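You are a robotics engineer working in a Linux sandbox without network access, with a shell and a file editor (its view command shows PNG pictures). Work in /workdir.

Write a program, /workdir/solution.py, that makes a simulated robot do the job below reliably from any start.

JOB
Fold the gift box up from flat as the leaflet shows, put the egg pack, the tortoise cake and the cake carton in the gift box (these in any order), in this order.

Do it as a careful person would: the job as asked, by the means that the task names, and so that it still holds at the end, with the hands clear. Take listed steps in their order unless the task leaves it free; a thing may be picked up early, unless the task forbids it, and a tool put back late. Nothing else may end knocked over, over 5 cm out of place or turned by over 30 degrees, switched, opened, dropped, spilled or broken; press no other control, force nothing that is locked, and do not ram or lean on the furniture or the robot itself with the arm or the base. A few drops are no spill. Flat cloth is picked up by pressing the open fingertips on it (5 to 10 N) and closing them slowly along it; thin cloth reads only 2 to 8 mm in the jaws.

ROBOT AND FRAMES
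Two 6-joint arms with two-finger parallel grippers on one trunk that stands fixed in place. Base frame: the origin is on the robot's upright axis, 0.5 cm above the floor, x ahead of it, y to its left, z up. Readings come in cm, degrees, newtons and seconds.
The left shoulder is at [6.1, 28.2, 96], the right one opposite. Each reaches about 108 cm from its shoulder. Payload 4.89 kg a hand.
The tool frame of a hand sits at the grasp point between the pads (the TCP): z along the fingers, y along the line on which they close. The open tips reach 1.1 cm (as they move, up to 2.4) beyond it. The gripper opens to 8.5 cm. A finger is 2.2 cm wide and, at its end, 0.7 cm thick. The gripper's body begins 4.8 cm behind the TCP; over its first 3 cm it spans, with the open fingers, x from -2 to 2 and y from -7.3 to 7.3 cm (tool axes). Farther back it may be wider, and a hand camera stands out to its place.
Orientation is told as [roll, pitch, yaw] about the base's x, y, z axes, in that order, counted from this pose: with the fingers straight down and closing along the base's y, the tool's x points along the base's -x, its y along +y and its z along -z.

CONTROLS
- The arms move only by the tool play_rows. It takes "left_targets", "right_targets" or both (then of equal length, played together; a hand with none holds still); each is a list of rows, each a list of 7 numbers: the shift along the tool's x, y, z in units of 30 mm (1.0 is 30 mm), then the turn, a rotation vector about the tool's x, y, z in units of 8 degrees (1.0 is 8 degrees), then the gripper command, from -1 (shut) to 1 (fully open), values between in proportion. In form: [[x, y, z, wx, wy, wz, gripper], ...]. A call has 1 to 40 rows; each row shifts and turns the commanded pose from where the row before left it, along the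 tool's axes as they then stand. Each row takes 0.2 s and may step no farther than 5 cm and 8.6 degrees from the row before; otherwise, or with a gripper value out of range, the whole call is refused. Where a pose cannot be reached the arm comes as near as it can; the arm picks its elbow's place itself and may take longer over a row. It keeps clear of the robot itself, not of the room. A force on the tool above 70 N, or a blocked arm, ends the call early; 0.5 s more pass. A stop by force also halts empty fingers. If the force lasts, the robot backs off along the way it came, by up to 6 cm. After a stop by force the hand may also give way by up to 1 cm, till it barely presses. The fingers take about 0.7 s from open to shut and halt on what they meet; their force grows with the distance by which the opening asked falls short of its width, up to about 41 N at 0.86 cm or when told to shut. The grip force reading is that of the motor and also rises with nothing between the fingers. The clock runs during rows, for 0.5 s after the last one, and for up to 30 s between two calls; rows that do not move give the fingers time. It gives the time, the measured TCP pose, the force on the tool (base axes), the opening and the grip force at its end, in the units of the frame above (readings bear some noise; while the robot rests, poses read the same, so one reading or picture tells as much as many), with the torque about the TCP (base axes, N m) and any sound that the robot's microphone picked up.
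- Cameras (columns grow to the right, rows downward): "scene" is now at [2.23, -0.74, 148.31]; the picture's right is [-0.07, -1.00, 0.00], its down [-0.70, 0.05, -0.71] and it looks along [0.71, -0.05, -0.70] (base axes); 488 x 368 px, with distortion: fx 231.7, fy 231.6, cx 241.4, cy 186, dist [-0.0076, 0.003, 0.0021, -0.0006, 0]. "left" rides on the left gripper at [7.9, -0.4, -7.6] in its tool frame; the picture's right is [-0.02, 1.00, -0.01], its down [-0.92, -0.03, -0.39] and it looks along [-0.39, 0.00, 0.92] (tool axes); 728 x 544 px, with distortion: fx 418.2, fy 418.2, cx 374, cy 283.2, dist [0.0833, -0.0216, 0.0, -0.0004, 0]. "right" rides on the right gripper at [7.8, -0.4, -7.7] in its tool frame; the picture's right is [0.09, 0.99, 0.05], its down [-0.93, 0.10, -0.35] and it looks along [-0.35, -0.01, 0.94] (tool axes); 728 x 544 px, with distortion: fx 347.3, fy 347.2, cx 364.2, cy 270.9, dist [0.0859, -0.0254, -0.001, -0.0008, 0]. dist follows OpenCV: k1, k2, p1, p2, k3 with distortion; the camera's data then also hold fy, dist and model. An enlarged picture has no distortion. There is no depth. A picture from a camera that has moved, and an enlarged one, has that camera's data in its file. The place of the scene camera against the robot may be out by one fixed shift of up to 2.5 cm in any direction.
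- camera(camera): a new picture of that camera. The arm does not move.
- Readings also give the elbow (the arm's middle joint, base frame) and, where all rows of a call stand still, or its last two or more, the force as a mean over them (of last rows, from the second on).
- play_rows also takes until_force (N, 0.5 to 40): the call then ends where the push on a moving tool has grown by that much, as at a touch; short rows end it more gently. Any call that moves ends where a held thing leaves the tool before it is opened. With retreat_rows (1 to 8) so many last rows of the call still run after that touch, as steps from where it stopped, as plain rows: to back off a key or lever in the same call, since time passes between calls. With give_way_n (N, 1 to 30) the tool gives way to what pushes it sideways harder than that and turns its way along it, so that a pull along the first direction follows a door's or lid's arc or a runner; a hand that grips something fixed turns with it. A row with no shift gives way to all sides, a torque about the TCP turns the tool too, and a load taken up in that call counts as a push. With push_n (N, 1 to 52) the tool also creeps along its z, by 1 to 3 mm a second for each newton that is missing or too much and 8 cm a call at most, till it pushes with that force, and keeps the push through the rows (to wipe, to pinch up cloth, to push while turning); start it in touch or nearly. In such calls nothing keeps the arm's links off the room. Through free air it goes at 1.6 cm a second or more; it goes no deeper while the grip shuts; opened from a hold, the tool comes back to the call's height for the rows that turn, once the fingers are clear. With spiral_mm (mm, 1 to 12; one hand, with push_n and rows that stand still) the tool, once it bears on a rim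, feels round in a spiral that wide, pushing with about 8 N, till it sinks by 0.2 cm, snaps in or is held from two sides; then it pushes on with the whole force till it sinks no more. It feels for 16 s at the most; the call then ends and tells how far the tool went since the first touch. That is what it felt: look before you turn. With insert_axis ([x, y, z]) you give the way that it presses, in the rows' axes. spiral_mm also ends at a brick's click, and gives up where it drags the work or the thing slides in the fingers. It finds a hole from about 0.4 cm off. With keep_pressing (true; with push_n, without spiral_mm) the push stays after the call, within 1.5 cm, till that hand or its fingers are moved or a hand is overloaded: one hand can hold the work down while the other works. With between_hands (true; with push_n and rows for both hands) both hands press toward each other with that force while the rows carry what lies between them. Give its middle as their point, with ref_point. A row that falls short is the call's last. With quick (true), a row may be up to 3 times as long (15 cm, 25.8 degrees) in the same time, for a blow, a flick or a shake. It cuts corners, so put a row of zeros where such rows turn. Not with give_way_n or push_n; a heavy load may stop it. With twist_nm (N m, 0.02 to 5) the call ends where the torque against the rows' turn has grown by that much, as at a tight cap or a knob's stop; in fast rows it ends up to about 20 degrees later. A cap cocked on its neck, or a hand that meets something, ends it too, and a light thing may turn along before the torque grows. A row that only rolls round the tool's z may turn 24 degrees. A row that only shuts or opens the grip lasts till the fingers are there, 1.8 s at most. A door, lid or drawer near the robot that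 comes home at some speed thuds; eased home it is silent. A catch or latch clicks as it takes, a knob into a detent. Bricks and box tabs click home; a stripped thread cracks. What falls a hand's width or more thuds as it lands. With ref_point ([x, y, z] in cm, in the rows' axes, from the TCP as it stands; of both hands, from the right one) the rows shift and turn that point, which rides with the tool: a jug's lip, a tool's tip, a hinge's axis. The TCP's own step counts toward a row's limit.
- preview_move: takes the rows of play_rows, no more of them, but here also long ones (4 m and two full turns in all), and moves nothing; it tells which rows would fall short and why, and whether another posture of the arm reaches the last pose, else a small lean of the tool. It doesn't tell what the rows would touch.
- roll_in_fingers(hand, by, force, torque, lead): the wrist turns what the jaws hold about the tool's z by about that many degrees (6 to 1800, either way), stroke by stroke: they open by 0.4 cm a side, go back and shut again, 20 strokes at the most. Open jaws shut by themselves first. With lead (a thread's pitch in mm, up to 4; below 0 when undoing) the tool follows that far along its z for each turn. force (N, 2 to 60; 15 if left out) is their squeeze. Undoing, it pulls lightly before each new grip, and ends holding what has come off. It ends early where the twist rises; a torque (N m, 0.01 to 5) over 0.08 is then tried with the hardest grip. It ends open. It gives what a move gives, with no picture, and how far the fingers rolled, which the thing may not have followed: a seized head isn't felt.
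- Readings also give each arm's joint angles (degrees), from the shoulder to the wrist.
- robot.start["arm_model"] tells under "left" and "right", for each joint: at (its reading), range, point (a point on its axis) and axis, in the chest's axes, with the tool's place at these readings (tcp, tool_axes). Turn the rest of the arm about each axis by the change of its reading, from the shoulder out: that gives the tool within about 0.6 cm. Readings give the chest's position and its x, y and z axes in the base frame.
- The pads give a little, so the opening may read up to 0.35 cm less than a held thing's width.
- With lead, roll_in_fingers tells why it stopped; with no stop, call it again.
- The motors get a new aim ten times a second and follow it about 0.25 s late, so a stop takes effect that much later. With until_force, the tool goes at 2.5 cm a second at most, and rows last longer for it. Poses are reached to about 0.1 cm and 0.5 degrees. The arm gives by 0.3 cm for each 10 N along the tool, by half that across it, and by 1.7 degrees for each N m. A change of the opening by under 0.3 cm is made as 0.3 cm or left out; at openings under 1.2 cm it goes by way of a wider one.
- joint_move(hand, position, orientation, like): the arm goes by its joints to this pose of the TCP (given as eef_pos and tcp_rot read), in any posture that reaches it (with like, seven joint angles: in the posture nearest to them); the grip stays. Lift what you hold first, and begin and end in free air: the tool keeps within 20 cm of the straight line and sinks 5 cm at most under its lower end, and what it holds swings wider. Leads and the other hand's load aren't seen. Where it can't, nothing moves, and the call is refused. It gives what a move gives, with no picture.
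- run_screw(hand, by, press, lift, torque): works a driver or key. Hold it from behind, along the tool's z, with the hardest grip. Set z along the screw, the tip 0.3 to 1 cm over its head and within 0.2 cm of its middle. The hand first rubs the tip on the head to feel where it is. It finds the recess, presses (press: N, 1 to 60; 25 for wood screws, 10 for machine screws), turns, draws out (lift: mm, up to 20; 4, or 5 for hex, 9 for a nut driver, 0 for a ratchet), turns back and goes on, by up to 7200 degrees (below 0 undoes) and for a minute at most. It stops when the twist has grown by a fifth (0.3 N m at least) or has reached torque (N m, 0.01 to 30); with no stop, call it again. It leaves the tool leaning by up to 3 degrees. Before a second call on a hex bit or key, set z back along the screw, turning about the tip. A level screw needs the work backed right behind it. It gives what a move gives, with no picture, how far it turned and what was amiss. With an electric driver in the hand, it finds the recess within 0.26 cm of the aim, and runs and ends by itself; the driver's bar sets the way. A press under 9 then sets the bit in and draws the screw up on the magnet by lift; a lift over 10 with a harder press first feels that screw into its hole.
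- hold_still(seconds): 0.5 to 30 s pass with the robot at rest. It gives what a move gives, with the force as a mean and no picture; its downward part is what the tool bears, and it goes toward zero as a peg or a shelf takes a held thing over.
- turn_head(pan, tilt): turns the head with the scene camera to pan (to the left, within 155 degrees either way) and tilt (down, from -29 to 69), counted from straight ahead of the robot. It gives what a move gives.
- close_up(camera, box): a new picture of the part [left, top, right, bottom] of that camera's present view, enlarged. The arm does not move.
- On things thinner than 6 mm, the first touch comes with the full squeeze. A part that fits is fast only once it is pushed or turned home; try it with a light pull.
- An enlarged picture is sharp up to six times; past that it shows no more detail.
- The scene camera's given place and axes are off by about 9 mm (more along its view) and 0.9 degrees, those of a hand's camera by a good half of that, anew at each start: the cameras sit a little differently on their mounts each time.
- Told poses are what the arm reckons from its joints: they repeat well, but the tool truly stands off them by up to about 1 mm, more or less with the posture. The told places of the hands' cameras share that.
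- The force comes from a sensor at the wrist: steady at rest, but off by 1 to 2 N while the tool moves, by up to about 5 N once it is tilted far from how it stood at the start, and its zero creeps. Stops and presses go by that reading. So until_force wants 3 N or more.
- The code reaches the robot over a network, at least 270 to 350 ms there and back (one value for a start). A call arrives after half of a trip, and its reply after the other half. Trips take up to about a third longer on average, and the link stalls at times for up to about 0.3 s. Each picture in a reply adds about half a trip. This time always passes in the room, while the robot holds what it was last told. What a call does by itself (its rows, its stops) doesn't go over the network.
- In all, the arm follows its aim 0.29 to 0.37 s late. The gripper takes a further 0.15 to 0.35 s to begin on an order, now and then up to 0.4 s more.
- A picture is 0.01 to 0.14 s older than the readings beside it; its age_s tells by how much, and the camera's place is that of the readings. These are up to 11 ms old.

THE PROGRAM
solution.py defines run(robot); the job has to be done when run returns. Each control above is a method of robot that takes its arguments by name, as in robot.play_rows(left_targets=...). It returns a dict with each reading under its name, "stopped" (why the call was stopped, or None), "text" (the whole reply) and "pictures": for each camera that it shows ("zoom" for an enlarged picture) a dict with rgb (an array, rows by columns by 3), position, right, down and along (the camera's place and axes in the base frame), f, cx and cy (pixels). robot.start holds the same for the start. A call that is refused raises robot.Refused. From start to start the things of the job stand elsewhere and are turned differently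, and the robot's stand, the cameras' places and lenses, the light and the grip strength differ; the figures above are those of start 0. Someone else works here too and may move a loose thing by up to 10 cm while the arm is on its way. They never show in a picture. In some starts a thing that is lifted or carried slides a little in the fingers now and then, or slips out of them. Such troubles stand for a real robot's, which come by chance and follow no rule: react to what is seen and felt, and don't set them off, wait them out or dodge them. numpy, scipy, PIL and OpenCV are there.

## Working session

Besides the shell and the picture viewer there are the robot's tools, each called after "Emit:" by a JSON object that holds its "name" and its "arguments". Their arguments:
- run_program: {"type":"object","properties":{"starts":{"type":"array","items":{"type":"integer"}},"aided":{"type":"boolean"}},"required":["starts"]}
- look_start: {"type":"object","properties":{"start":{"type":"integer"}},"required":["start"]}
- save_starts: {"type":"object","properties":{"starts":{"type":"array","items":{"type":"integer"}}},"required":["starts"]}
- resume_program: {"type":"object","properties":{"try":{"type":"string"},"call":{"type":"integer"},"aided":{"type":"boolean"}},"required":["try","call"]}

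Start 0 reads:
t: 0.0
left_eef_pos: [66.27, 29.23, 108.01]
left_tcp_rot: [0.0, 0.0, 0.0]
left_contact_force: [0.0, 0.0, 0.0]
left_moment: [0.0, 0.0, 0.0]
left_grip_width: 8.51
left_grasp_force: 0.1
left_joint angles: [-0.6, 15.3, 0.0, 81.7, 97.0, 90.0, -0.6]
left_elbow: [17.2, 41.39, 137.03]
right_eef_pos: [52.52, -19.47, 113.05]
right_tcp_rot: [0.0, 0.0, 0.0]
right_contact_force: [0.0, 0.0, 0.0]
right_moment: [0.0, 0.0, 0.0]
right_grip_width: 8.51
right_grasp_force: 0.0
right_joint angles: [10.8, 1.0, 0.0, 90.8, 91.9, 90.0, 10.8]
right_elbow: [6.61, -41.22, 138.51]
chest position: [-0.0, 0.01, 96.01]
chest axes: [[1.0, -0.0002, 0.0], [0.0002, 1.0, 0.0], [0.0, 0.0, 1.0]]
head pan, tilt: [-3.9, 44.6]
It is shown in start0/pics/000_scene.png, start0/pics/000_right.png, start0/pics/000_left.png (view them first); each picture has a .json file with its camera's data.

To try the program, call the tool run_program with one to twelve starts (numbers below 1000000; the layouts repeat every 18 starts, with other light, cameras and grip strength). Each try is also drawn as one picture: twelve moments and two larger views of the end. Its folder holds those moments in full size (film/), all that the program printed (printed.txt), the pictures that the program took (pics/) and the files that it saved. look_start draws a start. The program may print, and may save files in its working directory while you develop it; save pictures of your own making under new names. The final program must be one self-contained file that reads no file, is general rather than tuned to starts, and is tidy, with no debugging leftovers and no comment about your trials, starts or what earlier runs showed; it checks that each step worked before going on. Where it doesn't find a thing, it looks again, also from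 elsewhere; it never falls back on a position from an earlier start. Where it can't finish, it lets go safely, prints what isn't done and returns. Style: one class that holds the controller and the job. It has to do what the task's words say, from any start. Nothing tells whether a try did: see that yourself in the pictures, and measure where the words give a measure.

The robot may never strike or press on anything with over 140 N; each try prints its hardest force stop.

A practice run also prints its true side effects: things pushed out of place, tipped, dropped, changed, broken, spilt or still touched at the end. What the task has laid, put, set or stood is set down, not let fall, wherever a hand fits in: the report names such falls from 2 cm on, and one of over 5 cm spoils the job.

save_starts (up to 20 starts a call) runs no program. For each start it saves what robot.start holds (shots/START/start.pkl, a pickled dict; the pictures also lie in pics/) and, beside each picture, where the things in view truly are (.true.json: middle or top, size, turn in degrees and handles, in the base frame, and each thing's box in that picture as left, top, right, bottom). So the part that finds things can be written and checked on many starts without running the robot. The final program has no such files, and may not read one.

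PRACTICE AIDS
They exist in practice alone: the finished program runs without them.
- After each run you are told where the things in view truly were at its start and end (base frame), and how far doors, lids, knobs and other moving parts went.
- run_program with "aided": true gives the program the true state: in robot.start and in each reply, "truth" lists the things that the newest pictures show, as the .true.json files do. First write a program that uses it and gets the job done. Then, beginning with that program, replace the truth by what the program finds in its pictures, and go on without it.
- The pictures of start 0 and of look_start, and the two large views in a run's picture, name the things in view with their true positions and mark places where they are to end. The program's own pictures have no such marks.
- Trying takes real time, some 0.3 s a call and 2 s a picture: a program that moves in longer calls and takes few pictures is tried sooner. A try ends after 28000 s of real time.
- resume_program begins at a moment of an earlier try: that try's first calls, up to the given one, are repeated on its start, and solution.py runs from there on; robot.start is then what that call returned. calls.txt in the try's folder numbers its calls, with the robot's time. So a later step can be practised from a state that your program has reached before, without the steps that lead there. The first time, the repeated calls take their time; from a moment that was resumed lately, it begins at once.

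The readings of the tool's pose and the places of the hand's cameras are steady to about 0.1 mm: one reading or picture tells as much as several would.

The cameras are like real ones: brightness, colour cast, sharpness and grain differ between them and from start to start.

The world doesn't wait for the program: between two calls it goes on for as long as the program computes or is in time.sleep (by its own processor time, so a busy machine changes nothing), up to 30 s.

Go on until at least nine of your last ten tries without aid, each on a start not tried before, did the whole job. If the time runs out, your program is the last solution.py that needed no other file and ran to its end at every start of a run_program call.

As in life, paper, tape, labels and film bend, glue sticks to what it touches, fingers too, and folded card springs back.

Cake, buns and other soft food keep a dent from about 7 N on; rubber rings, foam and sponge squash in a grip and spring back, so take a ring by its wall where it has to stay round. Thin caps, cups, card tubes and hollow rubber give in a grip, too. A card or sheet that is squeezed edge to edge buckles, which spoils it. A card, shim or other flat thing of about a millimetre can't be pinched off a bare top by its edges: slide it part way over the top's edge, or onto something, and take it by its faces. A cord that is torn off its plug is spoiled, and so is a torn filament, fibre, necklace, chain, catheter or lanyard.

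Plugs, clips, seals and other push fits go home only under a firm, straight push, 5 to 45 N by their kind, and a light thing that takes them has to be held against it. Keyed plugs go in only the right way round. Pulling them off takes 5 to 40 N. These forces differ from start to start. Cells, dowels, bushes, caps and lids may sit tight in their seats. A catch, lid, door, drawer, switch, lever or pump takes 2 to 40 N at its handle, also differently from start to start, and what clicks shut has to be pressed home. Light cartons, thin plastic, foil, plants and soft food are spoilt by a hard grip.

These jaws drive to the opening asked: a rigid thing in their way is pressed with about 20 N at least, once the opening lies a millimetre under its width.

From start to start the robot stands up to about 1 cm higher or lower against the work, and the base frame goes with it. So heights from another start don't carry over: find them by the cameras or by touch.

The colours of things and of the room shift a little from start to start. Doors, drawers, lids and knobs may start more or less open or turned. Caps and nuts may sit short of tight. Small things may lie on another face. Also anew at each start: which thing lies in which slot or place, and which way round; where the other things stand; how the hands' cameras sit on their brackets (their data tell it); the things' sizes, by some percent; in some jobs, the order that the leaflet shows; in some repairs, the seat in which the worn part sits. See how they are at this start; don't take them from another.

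```bash
cd /workdir; ls -laR . | head -50; cat start0/pics/*.json; nproc; free -g; python3 -c "import cv2, numpy, scipy; print(cv2.__version__, numpy.__version__, scipy.__version__)"
```

```text
.:
total 16
drwxr-xr-x  4 agent agent 4096 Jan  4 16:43 .
drwxr-xr-x 22 root  root  4096 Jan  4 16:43 ..
drwxr-xr-x  2 agent agent 4096 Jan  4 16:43 pics
drwxr-xr-x  3 agent agent 4096 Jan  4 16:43 start0

./pics:
total 8
drwxr-xr-x 2 agent agent 4096 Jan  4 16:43 .
drwxr-xr-x 4 agent agent 4096 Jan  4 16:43 ..

./start0:
total 12
drwxr-xr-x 3 agent agent 4096 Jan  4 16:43 .
drwxr-xr-x 4 agent agent 4096 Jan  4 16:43 ..
drwxr-xr-x 2 agent agent 4096 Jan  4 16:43 pics

./start0/pics:
total 1236
drwxr-xr-x 2 agent agent   4096 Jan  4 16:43 .
drwxr-xr-x 3 agent agent   4096 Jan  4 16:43 ..
-rw-r--r-- 1 agent agent    271 Jan  1  1970 000_left.json
-rw-r--r-- 1 agent agent 532228 Jan  1  1970 000_left.png
-rw-r--r-- 1 agent agent    276 Jan  1  1970 000_right.json
-rw-r--r-- 1 agent agent 430066 Jan  1  1970 000_right.png
-rw-r--r-- 1 agent agent    274 Jan  1  1970 000_scene.json
-rw-r--r-- 1 agent agent 281269 Jan  1  1970 000_scene.png
{"position": [58.41, 28.81, 115.7], "right": [0.0234, 0.9997, 0.0101], "down": [0.9223, -0.0255, 0.3854], "along": [0.3856, 0.0003, -0.9227], "f": 418.2, "cx": 374.0, "cy": 283.2, "fy": 418.2, "dist": [0.0833, -0.0216, 0.0, -0.0004, 0], "model": "radial", "age_s": 0.026}{"position": [44.73, -19.76, 120.8], "right": [-0.0892, 0.9947, -0.0507], "down": [0.9312, 0.1013, 0.3501], "along": [0.3535, -0.016, -0.9354], "f": 347.3, "cx": 364.2, "cy": 270.9, "fy": 347.2, "dist": [0.0859, -0.0254, -0.001, -0.0008, 0], "model": "radial", "age_s": 0.033}{"position": [2.23, -0.74, 148.31], "right": [-0.0675, -0.9977, 0.0], "down": [-0.7001, 0.0474, -0.7125], "along":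 [0.7108, -0.0481, -0.7017], "f": 231.7, "cx": 241.4, "cy": 186.0, "fy": 231.6, "dist": [-0.0076, 0.003, 0.0021, -0.0006, 0], "model": "radial", "age_s": 0.027}2
               total        used        free      shared  buff/cache   available
Mem:               3           0           3           0           0           3
Swap:              0           0           0
4.12.0 2.3.5 1.16.1
```

View /workdir/start0/pics/000_scene.png

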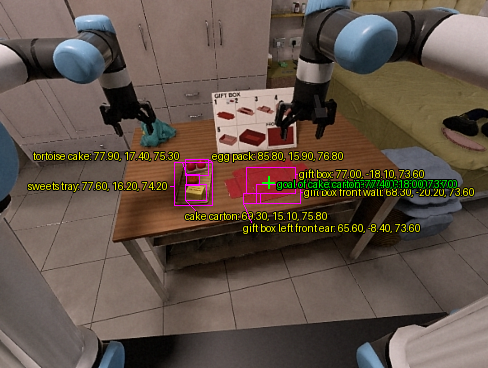

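View /workdir/start0/pics/000_right.png

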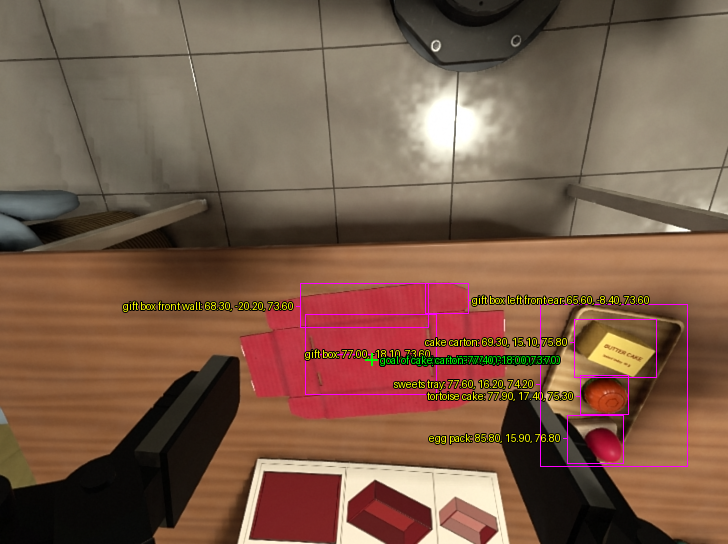

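View /workdir/start0/pics/000_left.png

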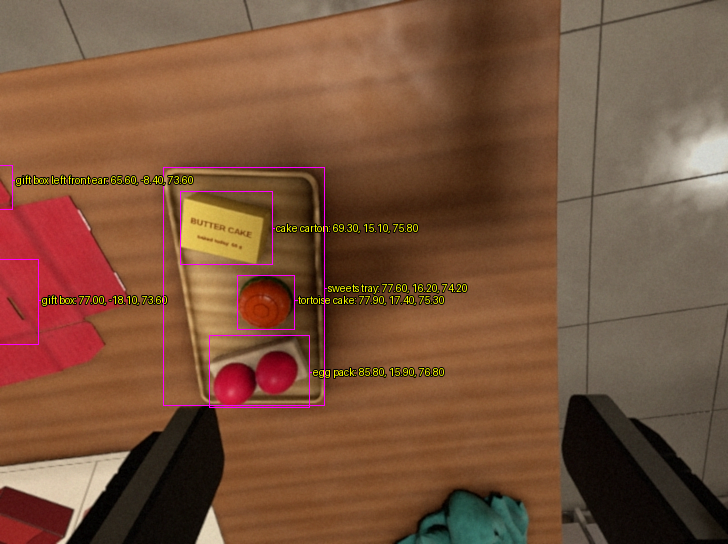

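Emit:
{"name": "save_starts", "arguments": {"starts": [0,1,2,3,4,5,6,7,8,9,10,11,12,13,14,15,16,17]}}

```text
shots/0: start.pkl, pics/000_scene.true.json, pics/000_right.true.json, pics/000_left.true.json
shots/1: start.pkl, pics/000_scene.true.json, pics/000_right.true.json, pics/000_left.true.json
shots/2: start.pkl, pics/000_scene.true.json, pics/000_right.true.json, pics/000_left.true.json
shots/3: start.pkl, pics/000_scene.true.json, pics/000_right.true.json, pics/000_left.true.json
shots/4: start.pkl, pics/000_scene.true.json, pics/000_right.true.json, pics/000_left.true.json
shots/5: start.pkl, pics/000_scene.true.json, pics/000_right.true.json, pics/000_left.true.json
shots/6: start.pkl, pics/000_scene.true.json, pics/000_right.true.json, pics/000_left.true.json
shots/7: start.pkl, pics/000_scene.true.json, pics/000_right.true.json, pics/000_left.true.json
shots/8: start.pkl, pics/000_scene.true.json, pics/000_right.true.json, pics/000_left.true.json
shots/9: start.pkl, pics/000_scene.true.json, pics/000_right.true.json, pics/000_left.true.json
shots/10: start.pkl, pics/000_scene.true.json, pics/000_right.true.json, pics/000_left.true.json
shots/11: start.pkl, pics/000_scene.true.json, pics/000_right.true.json, pics/000_left.true.json
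shots/12: start.pkl, pics/000_scene.true.json, pics/000_right.true.json, pics/000_left.true.json
shots/13: start.pkl, pics/000_scene.true.json, pics/000_right.true.json, pics/000_left.true.json
shots/14: start.pkl, pics/000_scene.true.json, pics/000_right.true.json, pics/000_left.true.json
shots/15: start.pkl, pics/000_scene.true.json, pics/000_right.true.json, pics/000_left.true.json
shots/16: start.pkl, pics/000_scene.true.json, pics/000_right.true.json, pics/000_left.true.json
shots/17: start.pkl, pics/000_scene.true.json, pics/000_right.true.json, pics/000_left.true.json
```

```bash
cd /workdir; cat > solution.py <<'EOF'
def run(robot):
    print(robot.start.keys())
    print(robot.start['text'])
    print(robot.start['arm_model'])
    r = robot.close_up(camera="scene", box=[200, 80, 310, 160])
    print(r['text'])
    r = robot.close_up(camera="scene", box=[208, 86, 258, 124])
    r = robot.close_up(camera="scene", box=[250, 86, 300, 124])
    r = robot.close_up(camera="scene", box=[208, 118, 258, 156])
    r = robot.close_up(camera="scene", box=[250, 118, 300, 156])
    r = robot.close_up(camera="right", box=[230, 250, 520, 450])
    print(r.keys())
    print({k:v for k,v in r['pictures']['zoom'].items() if k!='rgb'})
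    print(r.get('truth'))
EOF
```

```text
(no output)
```

Emit:
{"name": "run_program", "arguments": {"starts": [0], "aided": true}}

```text
start 0: the program ran to its end; ended at 3 s after 6 calls; force stops 0; side effects: none; picture: runs/002_start0/film.png
truly, at the start (base frame, cm): gift box middle [77.0, -18.1, 73.6], turned -76.0 degrees; egg pack middle [85.8, 15.9, 76.8], turned 106.0 degrees; gift box inside top [77.4, -18.0, 73.7], turned -76.0 degrees; tortoise cake middle [77.9, 17.4, 75.3], turned -14.0 degrees; cake carton middle [69.3, 15.1, 75.8], turned 74.0 degrees; sweets tray middle [77.6, 16.2, 74.2], turned -92.0 degrees; gift box front wall middle [68.3, -20.2, 73.6], turned to 0.0 degrees (shut 90.0, open 0.0); gift box left front ear middle [65.6, -8.4, 73.6], turned to 0.0 degrees (shut 90.0, open 0.0)
truly, at the end (base frame, cm): gift box middle [77.0, -18.1, 73.6], turned -76.0 degrees; egg pack middle [85.8, 15.9, 76.8], turned 106.0 degrees; gift box inside top [77.4, -18.0, 73.7], turned -76.0 degrees; tortoise cake middle [77.9, 17.4, 75.3], turned -14.0 degrees; cake carton middle [69.3, 15.1, 75.8], turned 74.0 degrees; sweets tray middle [77.6, 16.2, 74.2], turned -92.0 degrees; gift box front wall middle [68.3, -20.2, 73.6], turned to 0.0 degrees (shut 90.0, open 0.0); gift box left front ear middle [65.6, -8.4, 73.6], turned to 0.0 degrees (shut 90.0, open 0.0)
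truly, parts that move: gift box front wall turns from 90 (shut) to 0 (open) degrees: 0 at the start, 0 to 0 on the way, 0 at the end; gift box left front ear turns from 90 (shut) to 0 (open) degrees: 0 at the start, 0 to 0 on the way, 0 at the end
105, 0.9999, 0.0], [0.0105, -0.9999, 0.0], [0.9999, 0.0105, 0.0002], [-0.0002, 0.0001, 1.0]], 'slides': [False, False, False, False, False, False, False], 'tcp': [66.27, 29.23, 12.03], 'tool_axes': [[-1.0, 0.0004, -0.0002], [0.0004, 1.0, -0.0001], [0.0002, -0.0001, -1.0]]}, 'right': {'at': [10.8, 1.01, 0.0, 90.83, 91.86, 89.96, 10.82], 'range': [[-170.0, 170.0], [-95.0, 112.0], [0.0, 0.0], [2.0, 164.0], [-66.0, 273.0], [-170.0, 170.0], [-175.0, 175.0]], 'point': [[6.0, -42.0, 0.0], [3.41, -28.44, 0.0], [3.41, -28.44, 0.0], [6.6, -41.17, 42.49], [45.09, -33.83, 41.24], [42.71, -21.35, 41.24], [52.53, -19.47, 31.24]], 'axis': [[0.0, 0.0, 1.0], [-0.1874, 0.9823, 0.0], [0.0, 0.0, 0.0], [-0.1874, 0.9823, 0.0], [0.1874, -0.9823, 0.0], [-0.9823, -0.1874, -0.0005], [0.0004, 0.0008, -1.0]], 'slides': [False, False, False, False, False, False, False], 'tcp': [52.54, -19.46, 17.04], 'tool_axes': [[-1.0, 0.0003, -0.0004], [0.0003, 1.0, 0.0008], [0.0004, 0.0008, -1.0]]}}
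4.42 times; it has an f, cx and cy of its own
dict_keys(['stopped', 'text', '2.55 times; it has an f, cx and cy of its own', 'truth', 'pictures'])
{'position': array([ 44.73, -19.75, 120.8 ]), 'right': array([-0.0894,  0.9947, -0.0507]), 'down': array([0.9312, 0.1015, 0.3501]), 'along': array([ 0.3534, -0.0159, -0.9354]), 'f': 884.2, 'cx': 337.2, 'cy': 74.1, 'age_s': 0.025}
[{'name': 'gift box', 'centre': [77.0, -18.1, 73.6], 'size': [19.1, 12.7, 0.2], 'yaw': -76.0, 'tilt': 0, 'foot_top_z': [73.5, 73.7]}, {'name': 'egg pack', 'centre': [85.8, 15.9, 76.8], 'size': [9.9, 5.1, 5.7], 'yaw': 106.0, 'tilt': 0, 'foot_top_z': [73.9, 79.6]}, {'name': 'gift box inside', 'top': [77.4, -18.0, 73.7], 'size': [15.2, 10.1], 'yaw': -76.0}, {'name': 'tortoise cake', 'centre': [77.9, 17.4, 75.3], 'size': [5.8, 5.8, 2.6], 'yaw': -14.0, 'tilt': 0, 'foot_top_z': [73.9, 76.6]}, {'name': 'cake carton', 'centre': [69.3, 15.1, 75.8], 'size': [7.0, 4.6, 3.7], 'yaw': 74.0, 'tilt': 0, 'foot_top_z': [73.9, 77.6]}, {'name': 'sweets tray', 'centre': [77.6, 16.2, 74.2], 'size': [14.2, 26.7, 1.4], 'yaw': -92.0, 'tilt': 0, 'foot_top_z': [73.5, 74.9]}, {'name': 'gift box front wall', 'centre': [68.3, -20.2, 73.6], 'moves': 'turns', 'axis': [-0.24, 0.97, 0.0], 'pivot': [70.8, -19.6, 73.6], 'now': 0.0, 'shut_open': [90.0, 0.0]}, {'name': 'gift box left front ear', 'centre': [65.6, -8.4, 73.6], 'handles': [[65.4, -6.0, 73.6]], 'moves': 'turns', 'axis': [0.97, 0.24, 0.0], 'pivot': [66.0, -11.1, 73.6], 'now': 0.0, 'shut_open': [90.0, 0.0]}]
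```

```bash
cd /workdir; ls -R runs/002_start0; cat runs/002_start0/printed.txt; cat runs/002_start0/calls.txt; cat shots/0/pics/000_right.true.json
```

```text
runs/002_start0:
calls.txt
film
film.png
pics
printed.txt
solution.py

runs/002_start0/film:
00_0s.png
01_0s.png
02_0s.png
03_0s.png
04_0s.png
05_0s.png
06_3s.png
07_3s.png
08_3s.png
09_3s.png
10_3s.png
11_3s.png

runs/002_start0/pics:
000_left.json
000_left.png
000_right.json
000_right.png
000_scene.json
000_scene.png
001_zoom.json
001_zoom.png
002_zoom.json
002_zoom.png
003_zoom.json
003_zoom.png
004_zoom.json
004_zoom.png
005_zoom.json
005_zoom.png
006_zoom.json
006_zoom.png
dict_keys(['stopped', 'text', 't', 'left_eef_pos', 'left_tcp_rot', 'left_contact_force', 'left_moment', 'left_grip_width', 'left_grasp_force', 'left_joint angles', 'left_elbow', 'right_eef_pos', 'right_tcp_rot', 'right_contact_force', 'right_moment', 'right_grip_width', 'right_grasp_force', 'right_joint angles', 'right_elbow', 'chest position', 'chest axes', 'head pan, tilt', 'truth', 'pictures', 'arm_model'])
t: 0.0
left_eef_pos: [66.27, 29.23, 108.01]
left_tcp_rot: [0.0, 0.0, 0.0]
left_contact_force: [0.0, 0.0, 0.0]
left_moment: [0.0, 0.0, 0.0]
left_grip_width: 8.51
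left_grasp_force: 0.1
left_joint angles: [-0.6, 15.3, 0.0, 81.7, 97.0, 90.0, -0.6]
left_elbow: [17.2, 41.39, 137.03]
right_eef_pos: [52.52, -19.47, 113.05]
right_tcp_rot: [0.0, 0.0, 0.0]
right_contact_force: [0.0, 0.0, 0.0]
right_moment: [0.0, 0.0, 0.0]
right_grip_width: 8.51
right_grasp_force: 0.0
right_joint angles: [10.8, 1.0, 0.0, 90.8, 91.9, 90.0, 10.8]
right_elbow: [6.61, -41.22, 138.51]
chest position: [-0.0, 0.01, 96.01]
chest axes: [[1.0, -0.0002, 0.0], [0.0002, 1.0, 0.0], [0.0, 0.0, 1.0]]
head pan, tilt: [-3.9, 44.6]
{'left': {'at': [-0.6, 15.31, 0.0, 81.67, 96.99, 89.99, -0.62], 'range': [[-170.0, 170.0], [-95.0, 112.0], [0.0, 0.0], [2.0, 164.0], [-66.0, 273.0], [-170.0, 170.0], [-175.0, 175.0]], 'point': [[6.0, 42.0, 0.0], [6.15, 28.2, 0.0], [6.15, 28.2, 0.0], [17.23, 41.42, 40.99], [56.13, 41.83, 36.23], [56.27, 29.13, 36.23], [66.27, 29.23, 26.23]], 'axis': [[0.0, 0.0, -1.0], [-0.0105, 0.9999, 0.0], [0.0, 0.0, 0.0], [-0.0105, 0.9999, 0.0], [0.0105, -0.9999, 0.0], [0.9999, 0.0105, 0.0002], [-0.0002, 0.0001, 1.0]], 'slides': [False, False, False, False, False, False, False], 'tcp': [66.27, 29.23, 12.03], 'tool_axes': [[-1.0, 0.0004, -0.0002], [0.0004, 1.0, -0.0001], [0.0002, -0.0001, -1.0]]}, 'right': {'at': [10.8, 1.01, 0.0, 90.83, 91.86, 89.96, 10.82], 'range': [[-170.0, 170.0], [-95.0, 112.0], [0.0, 0.0], [2.0, 164.0], [-66.0, 273.0], [-170.0, 170.0], [-175.0, 175.0]], 'point': [[6.0, -42.0, 0.0], [3.41, -28.44, 0.0], [3.41, -28.44, 0.0], [6.6, -41.17, 42.49], [45.09, -33.83, 41.24], [42.71, -21.35, 41.24], [52.53, -19.47, 31.24]], 'axis': [[0.0, 0.0, 1.0], [-0.1874, 0.9823, 0.0], [0.0, 0.0, 0.0], [-0.1874, 0.9823, 0.0], [0.1874, -0.9823, 0.0], [-0.9823, -0.1874, -0.0005], [0.0004, 0.0008, -1.0]], 'slides': [False, False, False, False, False, False, False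], 'tcp': [52.54, -19.46, 17.04], 'tool_axes': [[-1.0, 0.0003, -0.0004], [0.0003, 1.0, 0.0008], [0.0004, 0.0008, -1.0]]}}
4.42 times; it has an f, cx and cy of its own
dict_keys(['stopped', 'text', '2.55 times; it has an f, cx and cy of its own', 'truth', 'pictures'])
{'position': array([ 44.73, -19.75, 120.8 ]), 'right': array([-0.0894,  0.9947, -0.0507]), 'down': array([0.9312, 0.1015, 0.3501]), 'along': array([ 0.3534, -0.0159, -0.9354]), 'f': 884.2, 'cx': 337.2, 'cy': 74.1, 'age_s': 0.025}
[{'name': 'gift box', 'centre': [77.0, -18.1, 73.6], 'size': [19.1, 12.7, 0.2], 'yaw': -76.0, 'tilt': 0, 'foot_top_z': [73.5, 73.7]}, {'name': 'egg pack', 'centre': [85.8, 15.9, 76.8], 'size': [9.9, 5.1, 5.7], 'yaw': 106.0, 'tilt': 0, 'foot_top_z': [73.9, 79.6]}, {'name': 'gift box inside', 'top': [77.4, -18.0, 73.7], 'size': [15.2, 10.1], 'yaw': -76.0}, {'name': 'tortoise cake', 'centre': [77.9, 17.4, 75.3], 'size': [5.8, 5.8, 2.6], 'yaw': -14.0, 'tilt': 0, 'foot_top_z': [73.9, 76.6]}, {'name': 'cake carton', 'centre': [69.3, 15.1, 75.8], 'size': [7.0, 4.6, 3.7], 'yaw': 74.0, 'tilt': 0, 'foot_top_z': [73.9, 77.6]}, {'name': 'sweets tray', 'centre': [77.6, 16.2, 74.2], 'size': [14.2, 26.7, 1.4], 'yaw': -92.0, 'tilt': 0, 'foot_top_z': [73.5, 74.9]}, {'name': 'gift box front wall', 'centre': [68.3, -20.2, 73.6], 'moves': 'turns', 'axis': [-0.24, 0.97, 0.0], 'pivot': [70.8, -19.6, 73.6], 'now': 0.0, 'shut_open': [90.0, 0.0]}, {'name': 'gift box left front ear', 'centre': [65.6, -8.4, 73.6], 'handles': [[65.4, -6.0, 73.6]], 'moves': 'turns', 'axis': [0.97, 0.24, 0.0], 'pivot': [66.0, -11.1, 73.6], 'now': 0.0, 'shut_open': [90.0, 0.0]}]
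1 0.2 s close_up
2 0.8 s close_up
3 1.3 s close_up
4 1.8 s close_up
5 2.4 s close_up
6 2.9 s close_up
{"time_s": 0.0, "things": [{"name": "gift box", "centre": [77.0, -18.1, 73.6], "size": [19.1, 12.7, 0.2], "yaw": -76.0, "tilt": 0, "foot_top_z": [73.5, 73.7], "box": [305, 314, 436, 394]}, {"name": "egg pack", "centre": [85.8, 15.9, 76.8], "size": [9.9, 5.1, 5.7], "yaw": 106.0, "tilt": 0, "foot_top_z": [73.9, 79.6], "box": [567, 415, 623, 463]}, {"name": "gift box inside", "top": [77.4, -18.0, 73.7], "size": [15.2, 10.1], "yaw": -76.0}, {"name": "tortoise cake", "centre": [77.9, 17.4, 75.3], "size": [5.8, 5.8, 2.6], "yaw": -14.0, "tilt": 0, "foot_top_z": [73.9, 76.6], "box": [580, 375, 628, 414]}, {"name": "cake carton", "centre": [69.3, 15.1, 75.8], "size": [7.0, 4.6, 3.7], "yaw": 74.0, "tilt": 0, "foot_top_z": [73.9, 77.6], "box": [574, 319, 656, 377]}, {"name": "sweets tray", "centre": [77.6, 16.2, 74.2], "size": [14.2, 26.7, 1.4], "yaw": -92.0, "tilt": 0, "foot_top_z": [73.5, 74.9], "box": [540, 304, 687, 466]}, {"name": "gift box front wall", "centre": [68.3, -20.2, 73.6], "moves": "turns", "axis": [-0.24, 0.97, 0.0], "pivot": [70.8, -19.6, 73.6], "now": 0.0, "shut_open": [90.0, 0.0], "box": [300, 283, 428, 327]}, {"name": "gift box left front ear", "centre": [65.6, -8.4, 73.6], "handles": [[65.4, -6.0, 73.6]], "moves": "turns", "axis": [0.97, 0.24, 0.0], "pivot": [66.0, -11.1, 73.6], "now": 0.0, "shut_open": [90.0, 0.0], "box": [425, 283, 468, 313]}]}
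```

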